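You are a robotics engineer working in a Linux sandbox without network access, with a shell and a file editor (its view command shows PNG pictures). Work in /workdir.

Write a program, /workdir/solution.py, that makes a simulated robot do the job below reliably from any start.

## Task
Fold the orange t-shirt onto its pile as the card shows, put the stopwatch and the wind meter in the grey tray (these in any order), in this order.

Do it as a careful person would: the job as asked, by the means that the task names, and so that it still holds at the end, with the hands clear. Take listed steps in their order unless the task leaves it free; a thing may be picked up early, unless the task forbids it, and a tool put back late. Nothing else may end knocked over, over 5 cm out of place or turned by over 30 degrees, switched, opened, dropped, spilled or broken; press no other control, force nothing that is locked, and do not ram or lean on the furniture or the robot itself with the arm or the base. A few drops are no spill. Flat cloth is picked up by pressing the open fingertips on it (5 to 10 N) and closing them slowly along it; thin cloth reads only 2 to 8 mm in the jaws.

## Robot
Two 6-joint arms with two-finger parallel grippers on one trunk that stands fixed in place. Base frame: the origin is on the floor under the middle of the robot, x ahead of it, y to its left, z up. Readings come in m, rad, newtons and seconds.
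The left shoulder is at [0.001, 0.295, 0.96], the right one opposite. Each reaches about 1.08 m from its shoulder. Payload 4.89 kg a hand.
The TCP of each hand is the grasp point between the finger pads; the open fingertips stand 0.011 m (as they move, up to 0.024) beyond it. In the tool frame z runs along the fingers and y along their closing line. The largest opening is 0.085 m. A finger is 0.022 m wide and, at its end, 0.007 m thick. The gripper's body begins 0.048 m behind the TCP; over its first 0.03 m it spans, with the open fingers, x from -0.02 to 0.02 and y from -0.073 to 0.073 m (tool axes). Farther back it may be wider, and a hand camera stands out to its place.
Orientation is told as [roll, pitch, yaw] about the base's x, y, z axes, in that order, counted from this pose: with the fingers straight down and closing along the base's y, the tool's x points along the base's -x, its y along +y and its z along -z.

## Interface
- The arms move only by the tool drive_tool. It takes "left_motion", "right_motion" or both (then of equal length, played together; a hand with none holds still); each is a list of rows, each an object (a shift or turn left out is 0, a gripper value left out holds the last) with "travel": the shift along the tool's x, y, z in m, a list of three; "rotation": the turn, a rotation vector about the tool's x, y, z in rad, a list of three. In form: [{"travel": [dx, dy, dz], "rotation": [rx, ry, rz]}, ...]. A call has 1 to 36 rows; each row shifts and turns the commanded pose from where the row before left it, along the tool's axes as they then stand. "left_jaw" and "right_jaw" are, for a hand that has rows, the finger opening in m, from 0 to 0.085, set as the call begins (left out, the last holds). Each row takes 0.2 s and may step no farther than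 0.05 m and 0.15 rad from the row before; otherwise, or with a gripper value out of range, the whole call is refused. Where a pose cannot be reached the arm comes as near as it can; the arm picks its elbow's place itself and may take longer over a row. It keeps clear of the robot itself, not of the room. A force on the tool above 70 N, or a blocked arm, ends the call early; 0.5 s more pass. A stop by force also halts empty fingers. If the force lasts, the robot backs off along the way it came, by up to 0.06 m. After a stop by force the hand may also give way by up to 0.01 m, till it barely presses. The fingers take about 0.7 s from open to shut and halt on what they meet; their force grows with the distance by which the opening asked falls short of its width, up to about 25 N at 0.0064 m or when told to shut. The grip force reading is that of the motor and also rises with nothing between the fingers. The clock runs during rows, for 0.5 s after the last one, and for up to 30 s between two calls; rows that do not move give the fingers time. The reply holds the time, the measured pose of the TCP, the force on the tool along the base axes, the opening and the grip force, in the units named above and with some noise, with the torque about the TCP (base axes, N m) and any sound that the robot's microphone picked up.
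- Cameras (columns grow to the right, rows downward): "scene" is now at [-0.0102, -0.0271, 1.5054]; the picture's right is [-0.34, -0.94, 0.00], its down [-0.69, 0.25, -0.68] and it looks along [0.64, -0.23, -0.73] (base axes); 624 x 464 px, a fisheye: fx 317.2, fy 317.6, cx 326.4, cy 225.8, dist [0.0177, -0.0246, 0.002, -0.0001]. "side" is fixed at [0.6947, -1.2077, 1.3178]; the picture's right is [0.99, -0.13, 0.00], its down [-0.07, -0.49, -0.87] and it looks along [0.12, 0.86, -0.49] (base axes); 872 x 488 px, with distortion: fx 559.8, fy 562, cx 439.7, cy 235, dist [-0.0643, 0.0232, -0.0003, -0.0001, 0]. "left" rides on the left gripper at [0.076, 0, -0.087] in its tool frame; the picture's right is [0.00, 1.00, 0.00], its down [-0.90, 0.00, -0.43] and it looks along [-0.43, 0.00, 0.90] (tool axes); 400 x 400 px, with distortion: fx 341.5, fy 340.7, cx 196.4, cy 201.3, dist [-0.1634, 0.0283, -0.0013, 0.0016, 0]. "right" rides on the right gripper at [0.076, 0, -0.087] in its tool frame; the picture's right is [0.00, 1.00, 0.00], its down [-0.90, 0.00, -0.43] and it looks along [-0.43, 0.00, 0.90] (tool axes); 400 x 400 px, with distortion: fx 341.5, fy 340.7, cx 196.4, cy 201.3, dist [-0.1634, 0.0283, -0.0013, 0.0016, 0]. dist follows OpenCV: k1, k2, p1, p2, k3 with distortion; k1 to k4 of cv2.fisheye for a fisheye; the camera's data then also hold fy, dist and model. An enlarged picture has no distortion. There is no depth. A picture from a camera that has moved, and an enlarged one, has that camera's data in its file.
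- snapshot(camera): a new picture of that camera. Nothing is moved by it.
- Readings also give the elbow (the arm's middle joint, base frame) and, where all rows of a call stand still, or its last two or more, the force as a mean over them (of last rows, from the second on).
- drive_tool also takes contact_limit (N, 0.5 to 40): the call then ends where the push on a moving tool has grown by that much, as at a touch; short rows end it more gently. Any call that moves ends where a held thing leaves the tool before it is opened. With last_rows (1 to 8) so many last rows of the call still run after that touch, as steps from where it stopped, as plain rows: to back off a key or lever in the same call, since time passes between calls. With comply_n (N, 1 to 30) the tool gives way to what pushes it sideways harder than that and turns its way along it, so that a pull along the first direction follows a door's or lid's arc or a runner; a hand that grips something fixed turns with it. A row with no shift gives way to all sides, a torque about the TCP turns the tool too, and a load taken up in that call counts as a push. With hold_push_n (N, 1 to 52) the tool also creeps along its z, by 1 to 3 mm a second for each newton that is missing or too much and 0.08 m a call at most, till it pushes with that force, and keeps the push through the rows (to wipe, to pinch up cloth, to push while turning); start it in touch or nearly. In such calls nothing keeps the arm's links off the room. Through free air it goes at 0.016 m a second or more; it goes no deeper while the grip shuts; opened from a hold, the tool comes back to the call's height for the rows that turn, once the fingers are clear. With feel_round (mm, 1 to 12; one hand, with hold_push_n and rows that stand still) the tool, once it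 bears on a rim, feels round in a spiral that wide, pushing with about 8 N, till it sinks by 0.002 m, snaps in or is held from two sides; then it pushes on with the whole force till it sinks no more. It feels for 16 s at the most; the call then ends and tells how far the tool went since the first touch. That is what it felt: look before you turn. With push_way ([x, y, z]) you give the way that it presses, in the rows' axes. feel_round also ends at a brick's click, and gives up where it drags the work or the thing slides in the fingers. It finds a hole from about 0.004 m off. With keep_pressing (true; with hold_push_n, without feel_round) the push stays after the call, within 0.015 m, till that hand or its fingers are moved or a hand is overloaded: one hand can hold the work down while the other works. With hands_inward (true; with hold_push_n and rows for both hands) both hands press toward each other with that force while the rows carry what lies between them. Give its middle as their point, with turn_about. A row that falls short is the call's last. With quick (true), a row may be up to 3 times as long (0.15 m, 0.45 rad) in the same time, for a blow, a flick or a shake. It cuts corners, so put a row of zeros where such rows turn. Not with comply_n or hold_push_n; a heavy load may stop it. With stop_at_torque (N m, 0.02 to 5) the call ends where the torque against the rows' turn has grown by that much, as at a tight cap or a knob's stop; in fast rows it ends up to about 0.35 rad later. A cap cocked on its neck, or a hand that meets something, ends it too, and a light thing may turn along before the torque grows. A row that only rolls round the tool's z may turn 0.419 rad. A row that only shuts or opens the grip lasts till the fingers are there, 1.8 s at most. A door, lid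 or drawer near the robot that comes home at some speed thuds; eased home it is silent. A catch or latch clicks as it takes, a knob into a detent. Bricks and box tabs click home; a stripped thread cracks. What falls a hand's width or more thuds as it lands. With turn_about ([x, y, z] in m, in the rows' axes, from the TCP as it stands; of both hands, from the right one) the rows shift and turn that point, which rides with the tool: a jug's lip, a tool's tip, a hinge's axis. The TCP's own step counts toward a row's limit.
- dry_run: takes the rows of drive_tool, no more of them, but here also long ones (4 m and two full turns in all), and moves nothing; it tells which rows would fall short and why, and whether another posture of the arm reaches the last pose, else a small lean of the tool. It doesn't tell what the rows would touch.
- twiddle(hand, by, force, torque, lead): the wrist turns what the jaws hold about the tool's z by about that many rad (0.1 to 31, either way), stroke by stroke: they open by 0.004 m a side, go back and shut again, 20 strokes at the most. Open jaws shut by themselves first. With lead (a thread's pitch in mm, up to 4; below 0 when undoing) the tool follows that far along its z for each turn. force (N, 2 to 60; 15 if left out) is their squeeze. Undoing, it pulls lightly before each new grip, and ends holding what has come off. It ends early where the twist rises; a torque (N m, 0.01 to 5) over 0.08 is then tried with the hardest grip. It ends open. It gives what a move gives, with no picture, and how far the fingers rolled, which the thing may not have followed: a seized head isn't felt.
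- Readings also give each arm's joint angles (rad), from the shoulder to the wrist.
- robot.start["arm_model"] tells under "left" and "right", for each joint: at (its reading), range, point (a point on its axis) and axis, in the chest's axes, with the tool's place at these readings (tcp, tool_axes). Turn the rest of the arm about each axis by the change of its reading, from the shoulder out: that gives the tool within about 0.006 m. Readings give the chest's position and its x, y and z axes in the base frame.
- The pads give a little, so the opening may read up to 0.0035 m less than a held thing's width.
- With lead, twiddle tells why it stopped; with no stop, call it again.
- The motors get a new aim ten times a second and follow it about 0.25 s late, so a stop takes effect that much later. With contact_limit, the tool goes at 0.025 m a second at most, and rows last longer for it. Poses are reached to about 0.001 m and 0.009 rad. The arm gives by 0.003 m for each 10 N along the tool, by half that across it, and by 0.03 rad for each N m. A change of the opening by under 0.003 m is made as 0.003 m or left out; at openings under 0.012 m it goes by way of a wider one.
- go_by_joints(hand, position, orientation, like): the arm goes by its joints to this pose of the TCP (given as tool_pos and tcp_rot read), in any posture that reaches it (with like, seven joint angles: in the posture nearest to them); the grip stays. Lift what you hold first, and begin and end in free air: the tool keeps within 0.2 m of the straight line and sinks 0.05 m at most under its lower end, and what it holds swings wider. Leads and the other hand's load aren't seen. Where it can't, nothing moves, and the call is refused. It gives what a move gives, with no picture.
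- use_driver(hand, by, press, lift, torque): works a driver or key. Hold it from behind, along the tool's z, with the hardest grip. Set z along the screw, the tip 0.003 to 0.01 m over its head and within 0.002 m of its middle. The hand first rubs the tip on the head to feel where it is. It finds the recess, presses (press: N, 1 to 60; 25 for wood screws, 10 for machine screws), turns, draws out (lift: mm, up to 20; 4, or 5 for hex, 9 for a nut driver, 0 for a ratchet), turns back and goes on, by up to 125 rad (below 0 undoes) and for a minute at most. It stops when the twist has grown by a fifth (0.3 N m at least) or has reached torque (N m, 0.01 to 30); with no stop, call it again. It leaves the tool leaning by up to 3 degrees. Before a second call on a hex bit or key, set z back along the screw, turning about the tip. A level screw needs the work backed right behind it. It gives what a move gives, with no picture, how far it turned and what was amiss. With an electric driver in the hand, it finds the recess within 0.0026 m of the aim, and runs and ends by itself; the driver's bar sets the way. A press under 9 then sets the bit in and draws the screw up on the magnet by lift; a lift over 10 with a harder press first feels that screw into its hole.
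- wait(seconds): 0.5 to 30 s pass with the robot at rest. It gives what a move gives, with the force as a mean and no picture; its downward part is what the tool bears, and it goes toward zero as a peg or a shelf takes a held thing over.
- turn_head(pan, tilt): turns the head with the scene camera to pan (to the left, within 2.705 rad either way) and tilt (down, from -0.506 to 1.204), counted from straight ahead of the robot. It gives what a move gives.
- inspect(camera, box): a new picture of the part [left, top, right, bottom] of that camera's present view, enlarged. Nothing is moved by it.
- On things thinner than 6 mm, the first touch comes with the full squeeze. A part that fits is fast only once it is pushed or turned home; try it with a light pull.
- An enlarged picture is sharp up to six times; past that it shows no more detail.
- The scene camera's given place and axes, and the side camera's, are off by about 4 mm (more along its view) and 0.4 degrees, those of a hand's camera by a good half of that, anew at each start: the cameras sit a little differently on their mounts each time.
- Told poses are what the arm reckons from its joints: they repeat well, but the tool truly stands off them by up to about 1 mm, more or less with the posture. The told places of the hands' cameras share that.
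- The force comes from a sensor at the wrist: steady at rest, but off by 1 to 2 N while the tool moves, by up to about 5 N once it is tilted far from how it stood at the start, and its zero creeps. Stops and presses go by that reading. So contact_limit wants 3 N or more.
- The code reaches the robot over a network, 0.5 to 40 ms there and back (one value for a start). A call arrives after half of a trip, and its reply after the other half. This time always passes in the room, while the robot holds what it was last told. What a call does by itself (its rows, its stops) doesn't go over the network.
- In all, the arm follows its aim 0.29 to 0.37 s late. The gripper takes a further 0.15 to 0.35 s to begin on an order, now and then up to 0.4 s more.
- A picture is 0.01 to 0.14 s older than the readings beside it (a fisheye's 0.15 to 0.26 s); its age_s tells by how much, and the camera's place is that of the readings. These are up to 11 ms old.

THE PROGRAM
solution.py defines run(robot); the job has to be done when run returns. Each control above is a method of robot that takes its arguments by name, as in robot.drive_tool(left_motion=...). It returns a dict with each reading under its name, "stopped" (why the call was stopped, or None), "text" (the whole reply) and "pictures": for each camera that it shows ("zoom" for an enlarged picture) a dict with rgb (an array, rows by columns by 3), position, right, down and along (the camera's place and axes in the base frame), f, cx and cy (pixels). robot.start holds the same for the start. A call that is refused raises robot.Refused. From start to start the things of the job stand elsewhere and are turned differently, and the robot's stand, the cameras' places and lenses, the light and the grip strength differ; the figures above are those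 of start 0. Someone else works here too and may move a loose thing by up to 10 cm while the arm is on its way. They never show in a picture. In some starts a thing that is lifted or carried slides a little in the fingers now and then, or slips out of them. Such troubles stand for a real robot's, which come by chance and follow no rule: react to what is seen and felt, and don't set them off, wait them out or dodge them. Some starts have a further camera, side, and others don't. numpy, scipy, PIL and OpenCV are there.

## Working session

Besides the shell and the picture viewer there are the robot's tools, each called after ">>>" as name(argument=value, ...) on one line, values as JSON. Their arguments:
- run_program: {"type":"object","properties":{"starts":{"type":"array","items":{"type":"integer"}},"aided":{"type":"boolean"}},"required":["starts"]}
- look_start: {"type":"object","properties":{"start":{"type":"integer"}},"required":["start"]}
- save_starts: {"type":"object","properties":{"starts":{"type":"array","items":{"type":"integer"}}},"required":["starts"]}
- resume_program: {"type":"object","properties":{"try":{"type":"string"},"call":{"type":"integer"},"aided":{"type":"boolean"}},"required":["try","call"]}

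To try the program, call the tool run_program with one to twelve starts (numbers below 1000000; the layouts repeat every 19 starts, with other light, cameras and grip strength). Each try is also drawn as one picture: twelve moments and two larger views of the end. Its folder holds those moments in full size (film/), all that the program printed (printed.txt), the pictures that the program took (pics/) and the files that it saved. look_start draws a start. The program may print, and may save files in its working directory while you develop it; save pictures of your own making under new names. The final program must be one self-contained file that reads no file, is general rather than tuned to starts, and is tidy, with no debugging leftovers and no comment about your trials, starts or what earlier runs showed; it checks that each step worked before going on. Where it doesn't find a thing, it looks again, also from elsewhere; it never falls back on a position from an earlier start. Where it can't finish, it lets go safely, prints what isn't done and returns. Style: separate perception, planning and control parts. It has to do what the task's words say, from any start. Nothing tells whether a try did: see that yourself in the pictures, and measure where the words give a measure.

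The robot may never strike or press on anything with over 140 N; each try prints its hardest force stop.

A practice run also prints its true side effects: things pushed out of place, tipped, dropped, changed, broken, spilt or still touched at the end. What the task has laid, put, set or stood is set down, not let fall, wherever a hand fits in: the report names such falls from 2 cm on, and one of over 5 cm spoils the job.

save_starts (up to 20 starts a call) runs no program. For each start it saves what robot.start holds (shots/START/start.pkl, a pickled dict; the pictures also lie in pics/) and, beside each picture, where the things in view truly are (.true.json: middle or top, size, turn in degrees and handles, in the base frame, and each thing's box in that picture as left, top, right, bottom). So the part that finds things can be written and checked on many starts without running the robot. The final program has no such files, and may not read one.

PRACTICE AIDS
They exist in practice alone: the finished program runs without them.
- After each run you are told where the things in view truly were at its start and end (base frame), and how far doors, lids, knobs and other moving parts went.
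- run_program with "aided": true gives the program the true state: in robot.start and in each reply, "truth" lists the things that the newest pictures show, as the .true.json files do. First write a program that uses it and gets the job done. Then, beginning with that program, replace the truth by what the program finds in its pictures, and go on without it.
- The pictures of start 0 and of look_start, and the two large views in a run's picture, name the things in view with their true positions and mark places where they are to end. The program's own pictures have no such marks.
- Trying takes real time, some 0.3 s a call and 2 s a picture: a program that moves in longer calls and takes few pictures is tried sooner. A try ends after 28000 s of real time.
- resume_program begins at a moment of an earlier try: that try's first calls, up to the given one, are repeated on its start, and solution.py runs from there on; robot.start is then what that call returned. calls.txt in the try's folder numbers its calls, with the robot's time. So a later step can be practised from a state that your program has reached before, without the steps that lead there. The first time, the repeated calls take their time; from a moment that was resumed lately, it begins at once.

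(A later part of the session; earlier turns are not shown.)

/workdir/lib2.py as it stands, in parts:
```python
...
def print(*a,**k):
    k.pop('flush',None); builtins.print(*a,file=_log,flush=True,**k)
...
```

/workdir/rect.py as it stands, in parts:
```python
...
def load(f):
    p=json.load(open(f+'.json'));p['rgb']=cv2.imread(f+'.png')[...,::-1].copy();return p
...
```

View /workdir/pics/sheet.png

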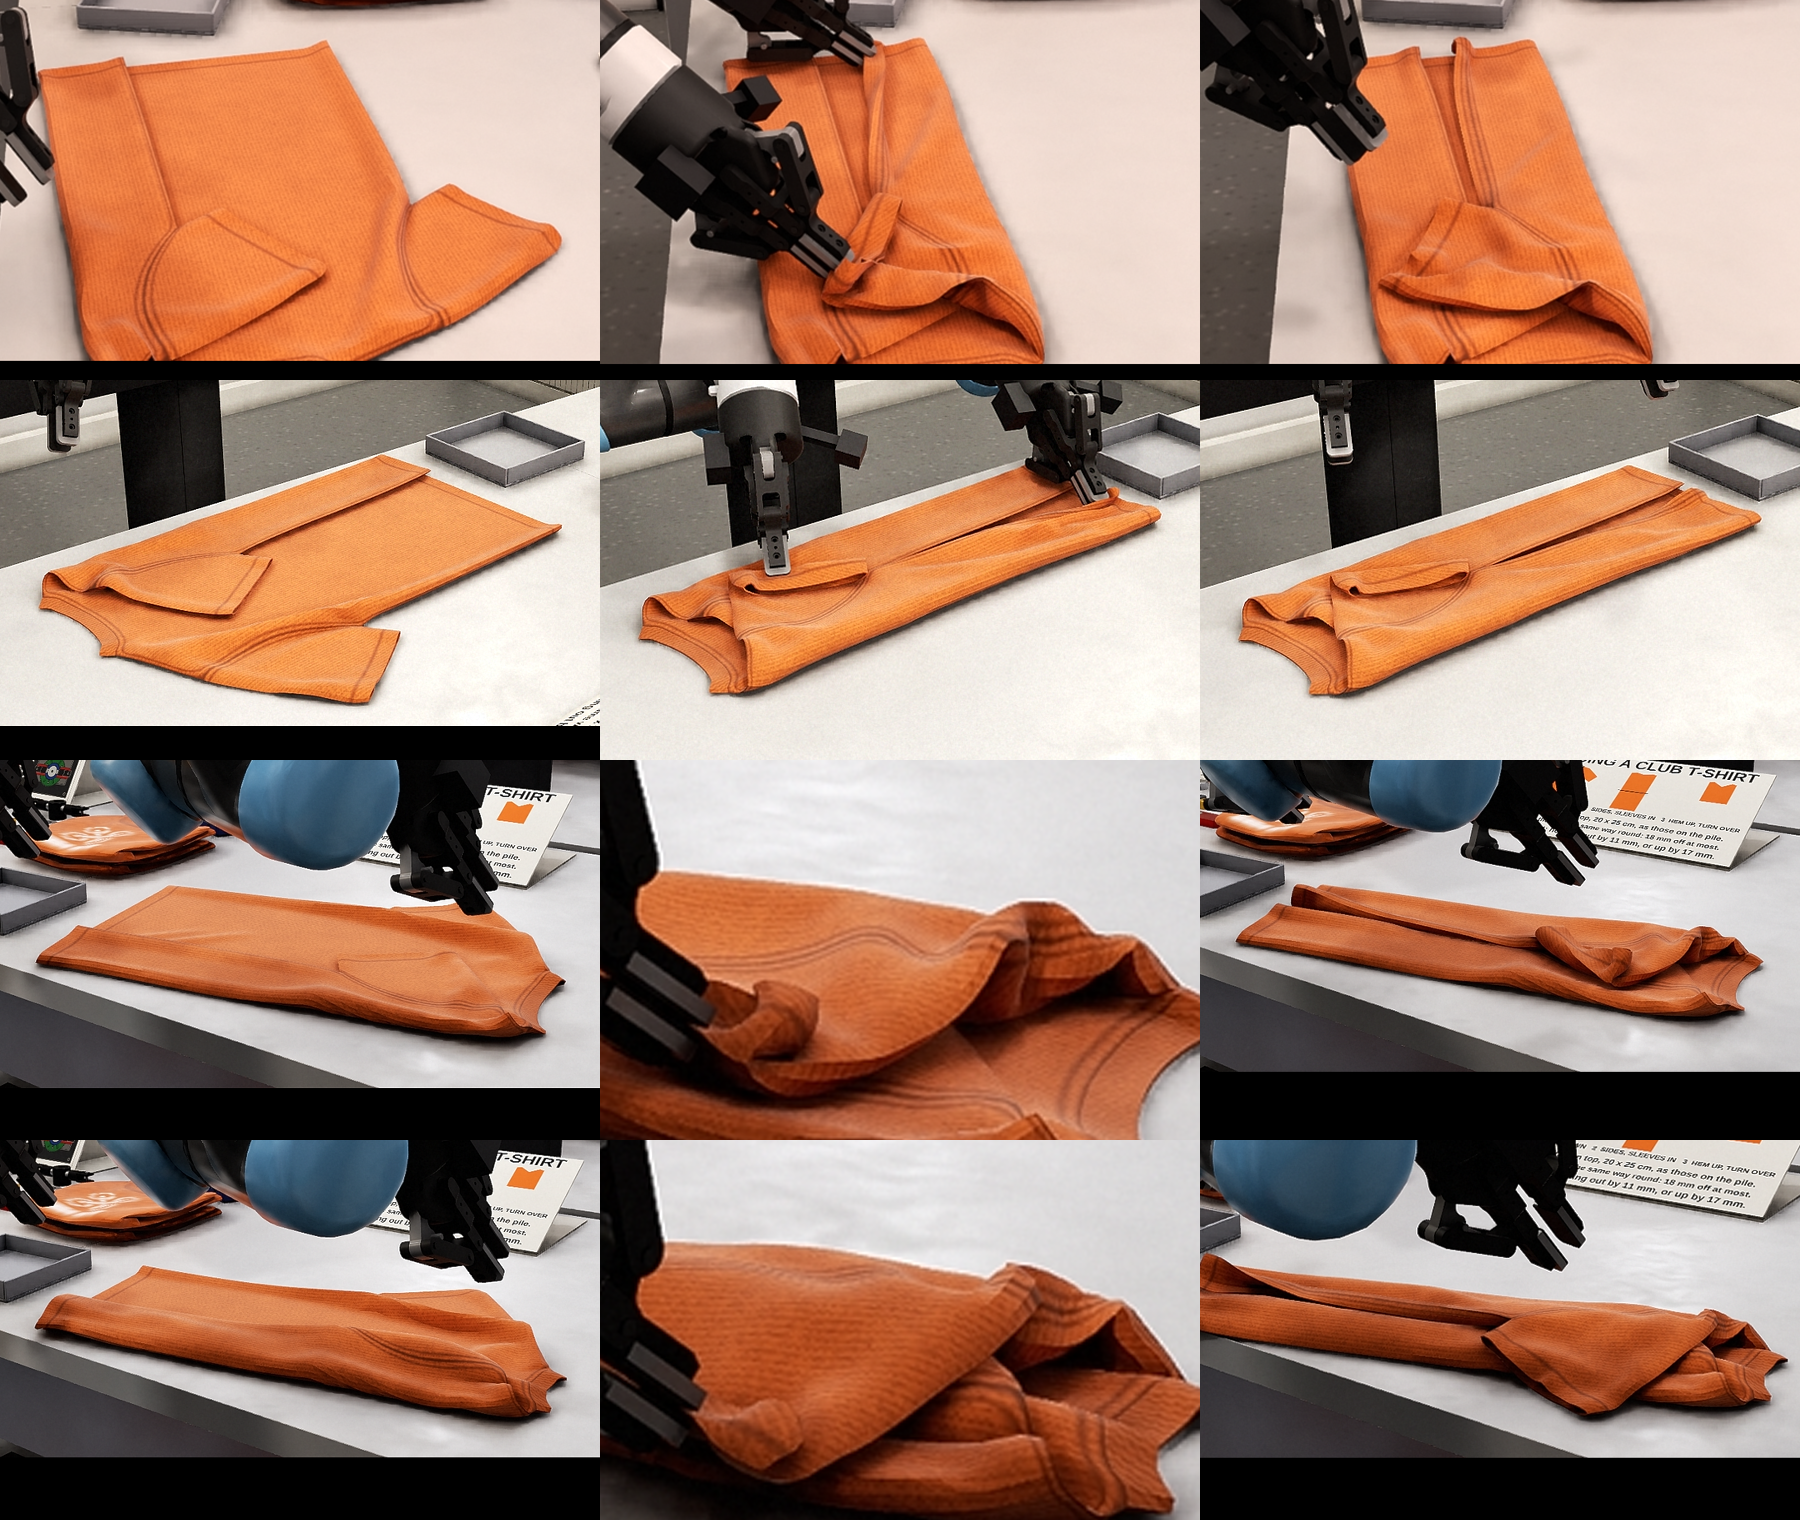

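```bash
cd /workdir && mkdir -p src && cat > src/a_geom.py <<'E'
import itertools

import cv2
import numpy as np
from scipy.optimize import least_squares
from scipy.spatial.transform import Rotation

HANDS = ("left", "right")
UP = np.array([0.0, 0.0, 1.0])
TOOL_DOWN = np.diag([-1.0, 1.0, -1.0])
TIP = 0.024                      # shut fingertips beyond the TCP
FINGER_WIDTH = 0.022
FINGER_THICKNESS = 0.007
WIDE_OPEN = 0.085
CAMERA_PLACE = np.array([0.076, 0.0, -0.087])


class Trouble(Exception):
    """A step did not work and trying again did not help."""


# --------------------------------------------------------------------------
# Geometry and the arms' model
# --------------------------------------------------------------------------

def other(hand):
    return HANDS[hand == "left"]


def dot(a, b):
    return (a * b).sum(-1)


def unit(a):
    a = np.asarray(a, float)
    return a / np.linalg.norm(a, axis=-1, keepdims=True)


def flat(a):
    return np.asarray(a, float) * [1, 1, 0]


def left_of(a):
    return np.cross(UP, a)


def heading(a):
    return np.arctan2(a[..., 1], a[..., 0])


def direction(angle):
    angle = np.asarray(angle, float)
    return np.stack([np.cos(angle), np.sin(angle), 0 * angle], -1)


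def wrap(angle):
    return (angle + np.pi) % (2 * np.pi) - np.pi


def grip_frame(line, lean=0.0, pitch=0.0, flip=1):
    """Tool axes for fingers that close across the level `line`.

    `pitch` tips the fingers along the line, `lean` to its left; `flip` turns
    the hand by half a turn about them.
    """
    lean = np.asarray(lean, float)[..., None]
    pitch = np.asarray(pitch, float)[..., None]
    side = left_of(line)
    y = (side * np.cos(lean) + UP * np.sin(lean)) * flip
    z = (side * np.sin(lean) - UP * np.cos(lean)) * np.cos(pitch) + line * np.sin(pitch)
    y = np.broadcast_to(y, z.shape)
    return np.stack([np.cross(y, z), y, z], -1)


def tip_length(opening):
    """How far the fingertips stand beyond the TCP at this opening."""
    return 0.0245 - 0.0135 * (opening / WIDE_OPEN) ** 2.2


def tip_pose(tip, axes, opening=0.0):
    """The pose that puts the point between the fingertips at `tip`."""
    return tip - tip_length(opening) * axes[:, 2], axes


def tip_sag(axes, opening):
    """How far the lowest fingertip corner lies under the point between the tips."""
    return abs(axes[2, 0]) * FINGER_WIDTH / 2 + abs(axes[2, 1]) * (opening / 2 + FINGER_THICKNESS)


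class Arm:
    """Closed-form model of one arm (elbow up), with its links as capsules."""

    RADII = np.array([0.06, 0.062, 0.045, 0.045, 0.045, 0.045, 0.028, 0.022, 0.014])

    def __init__(self, model, chest):
        points, axes = np.array(model["point"]), np.array(model["axis"])
        normal = axes[1]
        self.base = points[0] + chest
        self.sign = -np.sign(axes[0][2])
        self.upper = np.linalg.norm(np.cross(points[3] - points[1], normal))
        self.fore = np.linalg.norm(np.cross(points[4] - points[3], normal))
        self.wrist_offset = (points[5] - points[0]) @ normal
        self.upper_offset = (points[1] - points[0]) @ normal
        self.wrist = abs((points[6] - points[5]) @ axes[5])
        self.tool = abs((np.array(model["tcp"]) - points[5]) @ axes[6])
        self.roll_limit = min(np.abs(model["range"][6]).min(), np.pi) - 0.12

    def solve(self, p, axes):
        """Spare reach, the two last joint angles and the links at the given poses."""
        p = np.broadcast_to(p, axes.shape[:-1])
        x, y, z = axes[..., 0], axes[..., 1], axes[..., 2]
        centre = p - self.tool * z
        out = centre - self.base
        radius = np.hypot(out[..., 0], out[..., 1])
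        ahead = direction(heading(out) - np.arcsin(np.clip(self.wrist_offset / radius, -1, 1)))
        side = left_of(ahead)
        link = unit(np.cross(z, side))
        wrist2 = centre - self.wrist * link
        wrist1 = wrist2 - self.wrist_offset * side
        far, high = dot(wrist1 - self.base, ahead), (wrist1 - self.base)[..., 2]
        span = np.hypot(far, high)
        bend = np.arccos(np.clip((span**2 - self.upper**2 - self.fore**2) / (2 * self.upper * self.fore), -1, 1))
        rise = np.arctan2(far, high) - np.arctan2(self.fore * np.sin(bend), self.upper + self.fore * np.cos(bend))
        elbow = self.base + self.upper * (np.sin(rise)[..., None] * ahead + np.cos(rise)[..., None] * UP)
        shift = self.upper_offset * side
        links = [(self.base + shift, elbow + shift), (elbow + 1.1 * shift, elbow), (elbow, wrist1),
                 (wrist1 - 0.02 * np.sign(self.wrist_offset) * side, wrist2), (wrist2 - 0.02 * link, centre),
                 (centre - 0.02 * z, p - 0.125 * z), (p - 0.075 * z - 0.035 * y, p - 0.075 * z + 0.035 * y),
                 (p - 0.11 * z, p - 0.095 * z + 0.078 * x), (p - 0.07 * z, p)]
        return {"reach": self.upper + self.fore - span,
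                "swing": np.arcsin(np.clip(dot(z, side), -1, 1)),
                "roll": np.arctan2(-dot(y, link), -dot(x, link)),
                "links": np.stack([np.stack(ends, -2) for ends in links], -3)}


def gap(state_a, state_b):
    """The least distance between the two arms."""
    a, b = state_a["links"], state_b["links"]
    along = np.linspace(0, 1, 7)[:, None]
    points = (a[..., :1, :] + (a[..., 1:, :] - a[..., :1, :]) * along)[..., :, None, :, :]
    start = b[..., None, :, :1, :]
    axis = b[..., None, :, 1:, :] - start
    foot = np.clip(dot(points - start, axis) / dot(axis, axis), 0, 1)[..., None]
    distance = np.linalg.norm(points - start - foot * axis, axis=-1).min(-1)
    return (distance - Arm.RADII[:, None] - Arm.RADII).min((-1, -2))


def lowest(state):
    """The height of the arm's lowest part, the fingers apart."""
    return (state["links"][..., :-1, :, 2].min(-1) - Arm.RADII[:-1]).min(-1)

E
cat > src/c_plan.py <<'E'

# --------------------------------------------------------------------------
# Planning
# --------------------------------------------------------------------------

ARM_GAP = 0.035
PINCH_PITCH = 0.44               # the most that a pinching hand may be tipped
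FOLD_WIDTH = 0.205


class Track:
    """The way of one hand's fingertips, with the tilts wanted and how much each matters."""

    def __init__(self, tips, line, lean=0.0, pitch=0.0, firm_lean=0.5, firm_pitch=0.3):
        self.tips = np.array(tips, float)
        count = len(self.tips)
        self.line = np.broadcast_to(line, (count, 3)).copy()
        self.want = np.array([np.broadcast_to(v, count) for v in (lean, pitch)], float)
        self.firm = np.array([np.broadcast_to(v, count) for v in (firm_lean, firm_pitch)], float)


class Plan:
    """Poses for each hand at each key of a motion."""

    def __init__(self, tracks, axes, cost, slack):
        self.tips = {h: tracks[h].tips for h in tracks}
        self.axes, self.cost, self.slack = axes, cost, slack
        self.first = None

    def poses(self, start, stop=None):
        return {h: [tip_pose(*key) for key in zip(self.tips[h][start:stop], self.axes[h][start:stop])]
                for h in self.tips}


def fit_tilts(arms, tracks, flips, floor, pinches, steps):
    """Tilt the hands as little as will keep them in reach, off the table and apart.

    The first `pinches` keys are pinches. With two of them, the hands are
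    taken to come one after the other, so they may overlap at key 0.
    """
    hands = list(tracks)
    want = np.array([tracks[h].want for h in hands])
    firm = np.array([tracks[h].firm for h in hands])

    def evaluate(x):
        tilts = x.reshape(x.shape[:-1] + want.shape)
        axes, states, slack = {}, {}, []
        for i, h in enumerate(hands):
            lean, pitch = tilts[..., i, 0, :], tilts[..., i, 1, :]
            axes[h] = grip_frame(tracks[h].line, lean, pitch, flips[h])
            state = states[h] = arms[h].solve(tracks[h].tips - TIP * axes[h][..., 2], axes[h])
            slack += [state["reach"] - 0.012, lowest(state) - floor,
                      0.1 * (arms[h].roll_limit - np.abs(np.unwrap(state["roll"]))),
                      0.1 * (1.25 - np.abs(state["swing"])),
                      0.1 * (PINCH_PITCH - np.abs(pitch[..., :pinches]))]
        if len(hands) == 2:
            slack.append((gap(*states.values()) - ARM_GAP)[..., max(pinches - 1, 0):])
        return tilts - want, axes, np.concatenate(slack, -1)

    def residuals(x):
        off, _, slack = evaluate(x)
        shape = x.shape[:-1] + (-1,)
        return np.concatenate([300 * np.minimum(slack, 0), (firm * off).reshape(shape),
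                               1.5 * np.diff(off).reshape(shape)], -1)

    def jacobian(x):
        values = residuals(np.vstack([x, x + 1e-4 * np.eye(len(x))]))
        return (values[1:] - values[0]).T / 1e-4

    x = want.ravel()
    if steps:
        x = least_squares(residuals, x, jacobian, max_nfev=steps, ftol=2e-3).x
    _, axes, slack = evaluate(x)
    plan = Plan(tracks, axes, 0.5 * (residuals(x) ** 2).sum(), slack.min())
    plan.tilts, plan.flips = x.reshape(want.shape), flips
    return plan


def best_plan(arms, choices, floor):
    """The cheapest plan among several sets of tracks, each hand turned either way round.

    A choice is (tracks, first). With two hands, key 0 is the pinch of the hand
    `first` and key 1 that of the other, for which the first may lean aside.
    """
    trials = []
    for tracks, first in choices:
        usable = []
        for h, track in tracks.items():
            alone = [fit_tilts(arms, {h: track}, {h: flip}, floor, len(tracks), 8) for flip in (1, -1)]
            least = min(plan.cost for plan in alone)
            usable.append([plan.flips[h] for plan in alone if plan.cost < 2 * least + 1])
        for flips in itertools.product(*usable):
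            flips = dict(zip(tracks, flips))
            trials.append((fit_tilts(arms, tracks, flips, floor, len(tracks), 6).cost, tracks, flips, first))
    trials.sort(key=lambda trial: trial[0])
    plans = []
    for _, tracks, flips, first in trials[:3]:
        plans.append(fit_tilts(arms, tracks, flips, floor, len(tracks), 40))
        plans[-1].first = first
        if plans[-1].cost < 0.3:
            break
    return min(plans, key=lambda plan: plan.cost)


def after_pinch(tracks, first):
    """Prefix the tracks with the key at which the hand `first` pinches alone."""
    out = {}
    for h, track in tracks.items():
        keys = np.r_[0, np.arange(len(track.tips))]
        out[h] = Track(track.tips[keys], track.line[keys], *track.want[:, keys], *track.firm[:, keys])
        out[h].want[0, :2] = 0
        out[h].firm[0, :2] = 20, (0.6 if h == first else 20)
    return out, first


def reach_along(arm, start, way, limit):
    """How far from `start` along the level `way` the hand stays within `limit` of its shoulder."""
    offset = flat(start - arm.base)
    return np.sqrt(max(limit**2 - (offset @ left_of(way)) ** 2, 0)) - offset @ way


def turn_over_tracks(arms, shirt, goal, side, hem_hand):
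    """Lift the shirt by one side's fold line and lay it face down, that side folded in.

    `shirt` and `goal` are frames at the hem's middle; `side` is 1 for the
    shirt's left fold line as seen from the hem, -1 for its right.
    """
    fold = FOLD_WIDTH / 2 + 0.005
    top_hand = other(hem_hand)
    line = shirt.at(0, side * fold)
    ends = {hem_hand: 0.022, top_hand: min(0.452, reach_along(arms[top_hand], line, shirt.ahead, 1.012))}
    span = ends[top_hand] - ends[hem_hand] - 0.001
    away = side * goal.left
    rest = {h: goal.at(ends[h], -side * (fold - 0.022)) for h in ends}
    room = {h: reach_along(arms[h], rest[h], away, 1.065) for h in ends}
    room[top_hand] = min(room[top_hand], 0.46, room[hem_hand] + 0.12)
    room[hem_hand] = min(room[hem_hand], room[top_hand])
    heights = np.array([0.395, 0.36, 0.30, 0.24, 0.18, 0.12, 0.07, 0.035, 0.014])
    share = np.r_[1, 0.89 * (heights[1:] - heights[-1]) / (heights[1] - heights[-1])]
    back = {top_hand: share * room[top_hand]}
    back[hem_hand] = np.minimum(back[top_hand], room[hem_hand] * np.interp(heights, [0, 0.3, 0.4], [0.1, 0.97, 1]))
    skew = np.arcsin((back[top_hand] - back[hem_hand]) / span)
    lay = rest[hem_hand] + np.outer(back[hem_hand], away) + np.outer(heights, UP)
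    lay = np.vstack([lay, lay[-1] - 0.035 * away + 0.012 * UP, lay[-1] - 0.035 * away + 0.11 * UP])
    lay_angle = goal.angle + side * np.r_[skew, 0, 0]
    lay_middle = lay + span / 2 * direction(lay_angle)

    start = line + (ends[hem_hand] + span / 2) * shirt.ahead
    progress = np.array([0, 0, 0.03, 0.2, 0.45, 0.7])
    lift_middle = start + np.outer(progress, flat(lay_middle[0] - start))
    lift_middle += np.outer([0, 0.06, 0.15, 0.26, 0.35, 0.39], UP)
    lift_angle = shirt.angle + progress * wrap(lay_angle[0] - shirt.angle)

    middle = np.vstack([lift_middle, lay_middle])
    lines = direction(np.r_[lift_angle, lay_angle])
    lean = side * np.r_[0, 0, 0, 0.1, 0.2, 0.3, 0.4 + 0.4 * (1 - share), 0.8, 0.6]
    firm = np.r_[[0.2] * 6, 1.3 - share, 1, 0.2]
    return {h: Track(middle + sign * span / 2 * lines, lines, lean, 0, firm, 0.25)
            for h, sign in ((hem_hand, -1), (top_hand, 1))}


def fold_over_track(grip, outward, crease, way, rest_height, pleat):
    """Carry an edge pinched at `grip` over the line through `crease`, in the direction `way`.

    `outward` is the edge's normal; the hand turns to its mirror image.
    """
    phase = np.linspace(0, 1, 8)
    radius = (crease - grip) @ way
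    reach = radius - radius * np.cos(np.pi * phase) - (0.012 if pleat else 0.036) * phase
    rise = 0.8 * radius * np.sin(np.pi * phase) + rest_height * phase
    tips = grip + np.outer(reach, way) + np.outer(rise, UP)
    tips = np.vstack([tips, tips[-1] + 0.04 * way + 0.006 * UP, tips[-1] + 0.05 * way + 0.1 * UP])
    skew = wrap(heading(outward) - heading(-way)) * np.r_[np.cos(np.pi * phase), -1, -1]
    out = direction(heading(-way) + skew)
    if pleat:
        return Track(tips, out, 0, np.r_[-0.3 + 1.4 * phase, 1.1, 0.8], 0.6, 1.0)
    return Track(tips, -left_of(out), np.r_[0.9 * phase**1.3, 0.9, 0.7], 0, 1.0, 0.4)


def hem_up_tracks(strip, length, drag, hands, pleat, back=0.125, short=0.012):
    """Draw the strip toward its hem by `drag`, then lay the hem on the shoulders.

    `hands` are the hands for the strip's left and right corner.
    """
    start = 0.016
    fold = length / 2 - drag
    radius = length / 2 - 0.03
    keys = [(start, 0.0), (start - 0.02, 0.06), (0.5 * (start + fold - back), 0.15), (fold - back, 0.21)]
    keys += [(fold + radius * x, radius * z + 0.02) for x, z in
             ((-0.15, 0.9), (0.2, 0.88), (0.5, 0.74), (0.75, 0.52), (0.92, 0.27))]
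    end = fold + radius - short
    keys += [(end, 0.022), (end + 0.03, 0.02), (end + 0.03, 0.11)]
    tilt = np.array([0, -0.15, -0.3, -0.3, -0.1, 0.1, 0.25, 0.4, 0.5, 0.6, 0.6, 0.4])
    tracks = {}
    for hand, side in zip(hands, (1, -1)):
        tips = [strip.at(x, side * 0.07, z) for x, z in keys]
        if pleat:
            tracks[hand] = Track(tips, -strip.ahead, 0, tilt * 1.5 - 0.3 * (tilt == 0), 0.4, 0.4)
        else:
            tracks[hand] = Track(tips, strip.left, tilt, 0, 0.4, 0.3)
    return tracks


class Frame:
    """A level frame on the table: a point and a direction ahead."""

    def __init__(self, origin, angle):
        self.origin, self.angle = np.array(origin, float), float(angle)
        self.ahead = direction(self.angle)
        self.left = left_of(self.ahead)

    def at(self, ahead, left=0.0, up=0.0):
        return self.origin + ahead * self.ahead + left * self.left + up * UP

    def local(self, points):
        offset = np.asarray(points) - self.origin
        return np.stack([offset @ self.ahead, offset @ self.left], -1)

    def moved(self, ahead=0.0, left=0.0, turn=0.0):
        return Frame(self.at(ahead, left), self.angle + turn)

E
cat > t.py <<'E'
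import sys,time,pickle,json,glob
exec(open('src/a_geom.py').read()); exec(open('src/c_plan.py').read())
np.set_printoptions(linewidth=200,suppress=True,precision=3)
def stand(k):
    s=pickle.load(open(f'shots/{k}/start.pkl','rb')); arms={h:Arm(s['arm_model'][h],np.array(s['chest position'])) for h in HANDS}
    t=[t for f in glob.glob(f'shots/{k}/pics/*.true.json') for t in json.load(open(f))['things'] if t['name']=='orange t-shirt'][0]
    c=np.array(t['own_corners']); hem=(c[0]+c[1])/2; hem[2]=0.74
    return arms,Frame(hem,heading(np.array(t['neck'])-hem)),s
def show(tag,p,t0,full=True):
    print(tag,'cost %.2f slack %.3f'%(p.cost,p.slack),p.flips,p.first,'cpu %.1f'%(time.process_time()-t0))
    if full:
        for a in np.degrees(p.tilts).round().astype(int).reshape(-1,p.tilts.shape[-1]): print('    ',a.tolist())
E
cat > t2.py <<'E'
exec(open('t.py').read())
print(stand(0)[2]['arm_model']['left']['range'])
for k,phi,cu,cv,side,hem in((0,-88,0.1,0.2,1,'left'),(6,-88,0.1,0.2,1,'left'),(8,10,0.025,-0.05,-1,'right'),(13,10,0.025,-0.05,-1,'right')):
    arms,S,_=stand(k); G=S.moved(cu,cv,np.radians(phi))
    t0=time.process_time(); tr=turn_over_tracks(arms,S,G,side,hem); show('%d op1'%k,best_plan(arms,[after_pinch(tr,hem)],0.75),t0)
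    for pleat in(0,1):
      for hs in(HANDS,HANDS[::-1]):
        if side<0 and hs!=HANDS: continue
        t0=time.process_time(); tr=hem_up_tracks(G,0.49,0.235 if side>0 else 0.29,hs,pleat)
        p=best_plan(arms,[after_pinch(tr,f) for f in HANDS],0.755); show('%d op3 pleat %d %s'%(k,pleat,hs),p,t0,p.cost<8)
E
python3 t2.py
```

```text
[[-2.96706, 2.96706], [-1.65806, 1.95477], [0.0, 0.0], [0.03491, 2.86234], [-1.15192, 4.76475], [-2.96706, 2.96706], [-3.05433, 3.05433]]
0 op1 cost 0.54 slack -0.000 {'left': 1, 'right': 1} left cpu 5.4
     [0, 3, 7, 11, 21, 33, 44, 57, 51, 45, 42, 41, 42, 44, 45, 46, 46, 34]
     [4, 4, 5, 7, 10, 14, 19, 26, 22, 17, 13, 10, 8, 6, 5, 5, 4, 4]
     [0, 0, 7, 14, 27, 39, 47, 49, 43, 40, 38, 39, 41, 43, 45, 46, 46, 34]
     [25, 25, 24, 25, 27, 28, 25, 20, 18, 15, 13, 12, 10, 9, 9, 8, 7, 7]
0 op3 pleat 0 ('left', 'right') cost 0.36 slack -0.000 {'left': -1, 'right': 1} right cpu 4.4
     [0, 0, -11, -21, -23, -14, -6, -2, 0, -1, 0, -6, -12]
     [-4, -4, -3, -1, 4, 4, 7, 11, 17, 22, 23, 26, 24]
     [0, 2, -5, -11, -8, 0, 10, 17, 25, 31, 37, 37, 26]
     [11, 12, 13, 16, 18, 14, 11, 10, 9, 9, 9, 10, 9]
0 op3 pleat 0 ('right', 'left') cost 0.20 slack -0.000 {'right': 1, 'left': 1} right cpu 3.4
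     [0, 3, -3, -10, -8, 1, 10, 16, 21, 23, 25, 22, 10]
     [-3, -2, 0, 3, 6, 2, -1, -3, -2, 0, 2, 4, 4]
     [0, 0, -9, -18, -18, -7, 5, 15, 23, 26, 28, 24, 15]
     [21, 21, 20, 19, 19, 20, 20, 20, 21, 23, 26, 30, 29]
0 op3 pleat 1 ('left', 'right') cost 0.79 slack -0.000 {'left': -1, 'right': -1} right cpu 8.1
     [0, 0, 1, 3, 4, 2, -1, -6, -12, -16, -17, -19, -15]
     [-25, -25, -23, -38, -41, -25, -12, -6, -4, -6, -5, -10, -24]
     [0, -9, -8, -9, -11, -11, -12, -15, -19, -22, -25, -26, -26]
     [-9, -8, -6, -20, -21, -8, 5, 14, 25, 33, 43, 43, 27]
0 op3 pleat 1 ('right', 'left') cost 0.53 slack -0.000 {'right': 1, 'left': -1} right cpu 10.7
     [0, 7, 5, 2, -4, 2, 8, 10, 7, 3, 3, 2, -2]
     [-5, -3, 0, -11, -4, 6, 19, 26, 34, 41, 50, 49, 29]
     [0, 0, -4, -7, -11, -11, -13, -15, -21, -26, -32, -34, -29]
     [-24, -25, -19, -30, -29, -9, 10, 22, 27, 24, 26, 21, 9]
6 op1 cost 0.67 slack -0.000 {'left': 1, 'right': 1} left cpu 2.4
     [0, -1, 0, 4, 15, 27, 39, 51, 47, 43, 40, 39, 41, 43, 45, 46, 46, 34]
     [-8, -8, -5, 2, 11, 19, 28, 38, 31, 23, 16, 12, 9, 7, 5, 5, 4, 4]
     [0, 0, 7, 13, 26, 38, 46, 48, 41, 39, 38, 39, 41, 43, 45, 46, 46, 34]
     [24, 24, 24, 25, 29, 33, 31, 27, 22, 19, 16, 14, 12, 10, 9, 9, 8, 8]
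6 op3 pleat 0 ('left', 'right') cost 0.88 slack -0.000 {'left': -1, 'right': 1} left cpu 4.4
     [0, -3, -15, -27, -30, -20, -13, -13, -16, -22, -24, -38, -37]
     [0, -1, 0, 1, 3, 6, 11, 17, 24, 29, 30, 32, 30]
     [0, 0, -7, -15, -14, -4, 7, 15, 24, 30, 36, 37, 25]
     [13, 13, 12, 12, 12, 10, 9, 9, 9, 10, 11, 11, 11]
6 op3 pleat 0 ('right', 'left') cost 0.36 slack -0.000 {'right': 1, 'left': 1} right cpu 5.8
     [0, 1, -7, -15, -14, -6, 3, 8, 13, 18, 25, 25, 15]
     [-11, -11, -10, -8, -4, -7, -7, -5, -2, 3, 6, 7, 7]
     [0, 0, -10, -20, -20, -10, 1, 7, 8, 4, 4, -3, -10]
     [13, 13, 13, 13, 13, 14, 16, 18, 23, 27, 28, 31, 28]
6 op3 pleat 1 ('left', 'right') cost 1.24 slack -0.000 {'left': -1, 'right': -1} right cpu 7.7
     [0, 0, 1, 1, 0, -2, -7, -14, -24, -32, -37, -42, -40]
     [-25, -25, -23, -39, -42, -30, -20, -17, -16, -19, -18, -30, -38]
     [0, -10, -8, -8, -7, -7, -7, -6, -4, -3, -2, -1, -1]
     [-13, -11, -8, -21, -21, -4, 13, 25, 37, 45, 52, 51, 34]
6 op3 pleat 1 ('right', 'left') cost 0.62 slack -0.000 {'right': 1, 'left': 1} left cpu 11.4
     [0, 0, 0, 1, 0, 0, 0, -1, -1, -1, -1, -1, -1]
     [-5, -4, -3, -18, -20, -4, 11, 23, 35, 43, 51, 50, 33]
     [0, -9, -9, -11, -12, -14, -17, -20, -25, -31, -35, -38, -38]
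     [-25, -25, -21, -35, -36, -21, -7, 2, 9, 6, 7, 0, -11]
8 op1 cost 2.03 slack -0.000 {'right': 1, 'left': -1} right cpu 10.2
     [0, -1, -2, -4, -11, -18, -26, -32, -32, -32, -34, -35, -37, -37, -33, -25, -6, 11]
     [1, 1, 2, 5, 10, 18, 24, 28, 22, 15, 10, 7, 6, 7, 8, 8, 9, 7]
     [0, 0, -2, -5, -14, -27, -40, -56, -44, -37, -35, -35, -36, -34, -28, -16, -1, 23]
     [2, 2, 3, 4, 7, 13, 19, 26, 16, 8, 3, 1, -1, -2, -5, -11, -22, -19]
8 op3 pleat 0 ('left', 'right') cost 7.27 slack -0.011 {'left': -1, 'right': -1} right cpu 6.3
     [0, 0, -9, -18, -18, -6, 5, 13, 21, 26, 32, 32, 20]
     [-20, -20, -18, -17, -15, -14, -13, -11, -9, -6, -5, -4, -4]
     [-1, -1, -11, -21, -23, -14, -7, -17, -28, -38, -41, -58, -58]
     [-10, -6, -5, -4, -2, -1, 0, 0, -2, -3, -2, -1, -2]
8 op3 pleat 1 ('left', 'right') cost 12.14 slack -0.014 {'left': -1, 'right': -1} left cpu 5.8
13 op1 cost 0.44 slack -0.000 {'right': 1, 'left': -1} right cpu 8.0
     [0, -1, -2, -2, -9, -16, -23, -30, -30, -32, -34, -37, -39, -42, -42, -40, -33, -22]
     [14, 14, 15, 16, 18, 21, 24, 27, 22, 17, 13, 11, 9, 8, 7, 8, 10, 9]
     [0, 0, -4, -9, -20, -31, -43, -56, -48, -43, -40, -40, -41, -43, -44, -45, -44, -31]
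     [3, 3, 5, 7, 10, 15, 20, 26, 19, 14, 11, 8, 6, 5, 5, 5, 5, 5]
13 op3 pleat 0 ('left', 'right') cost 3.50 slack -0.007 {'left': 1, 'right': 1} right cpu 5.9
     [0, 0, -9, -17, -17, -6, 6, 14, 22, 28, 34, 34, 23]
     [-18, -18, -16, -15, -13, -12, -10, -8, -6, -5, -4, -4, -4]
     [0, -1, -11, -21, -23, -15, -8, -17, -27, -36, -39, -58, -54]
     [-5, 1, 3, 4, 5, 5, 5, 0, -4, -6, -6, -3, -6]
13 op3 pleat 1 ('left', 'right') cost 3.95 slack -0.007 {'left': -1, 'right': 1} right cpu 6.2
     [0, 0, 1, 3, 4, 3, 3, 2, 2, 1, 1, 1, 1]
     [-16, -16, -12, -25, -25, -8, 9, 22, 35, 43, 52, 52, 34]
     [0, -12, -11, -11, -10, -8, -6, -3, 0, 2, 4, 6, 5]
     [-21, -22, -18, -33, -35, -23, -14, -18, -27, -36, -39, -58, -61]
```

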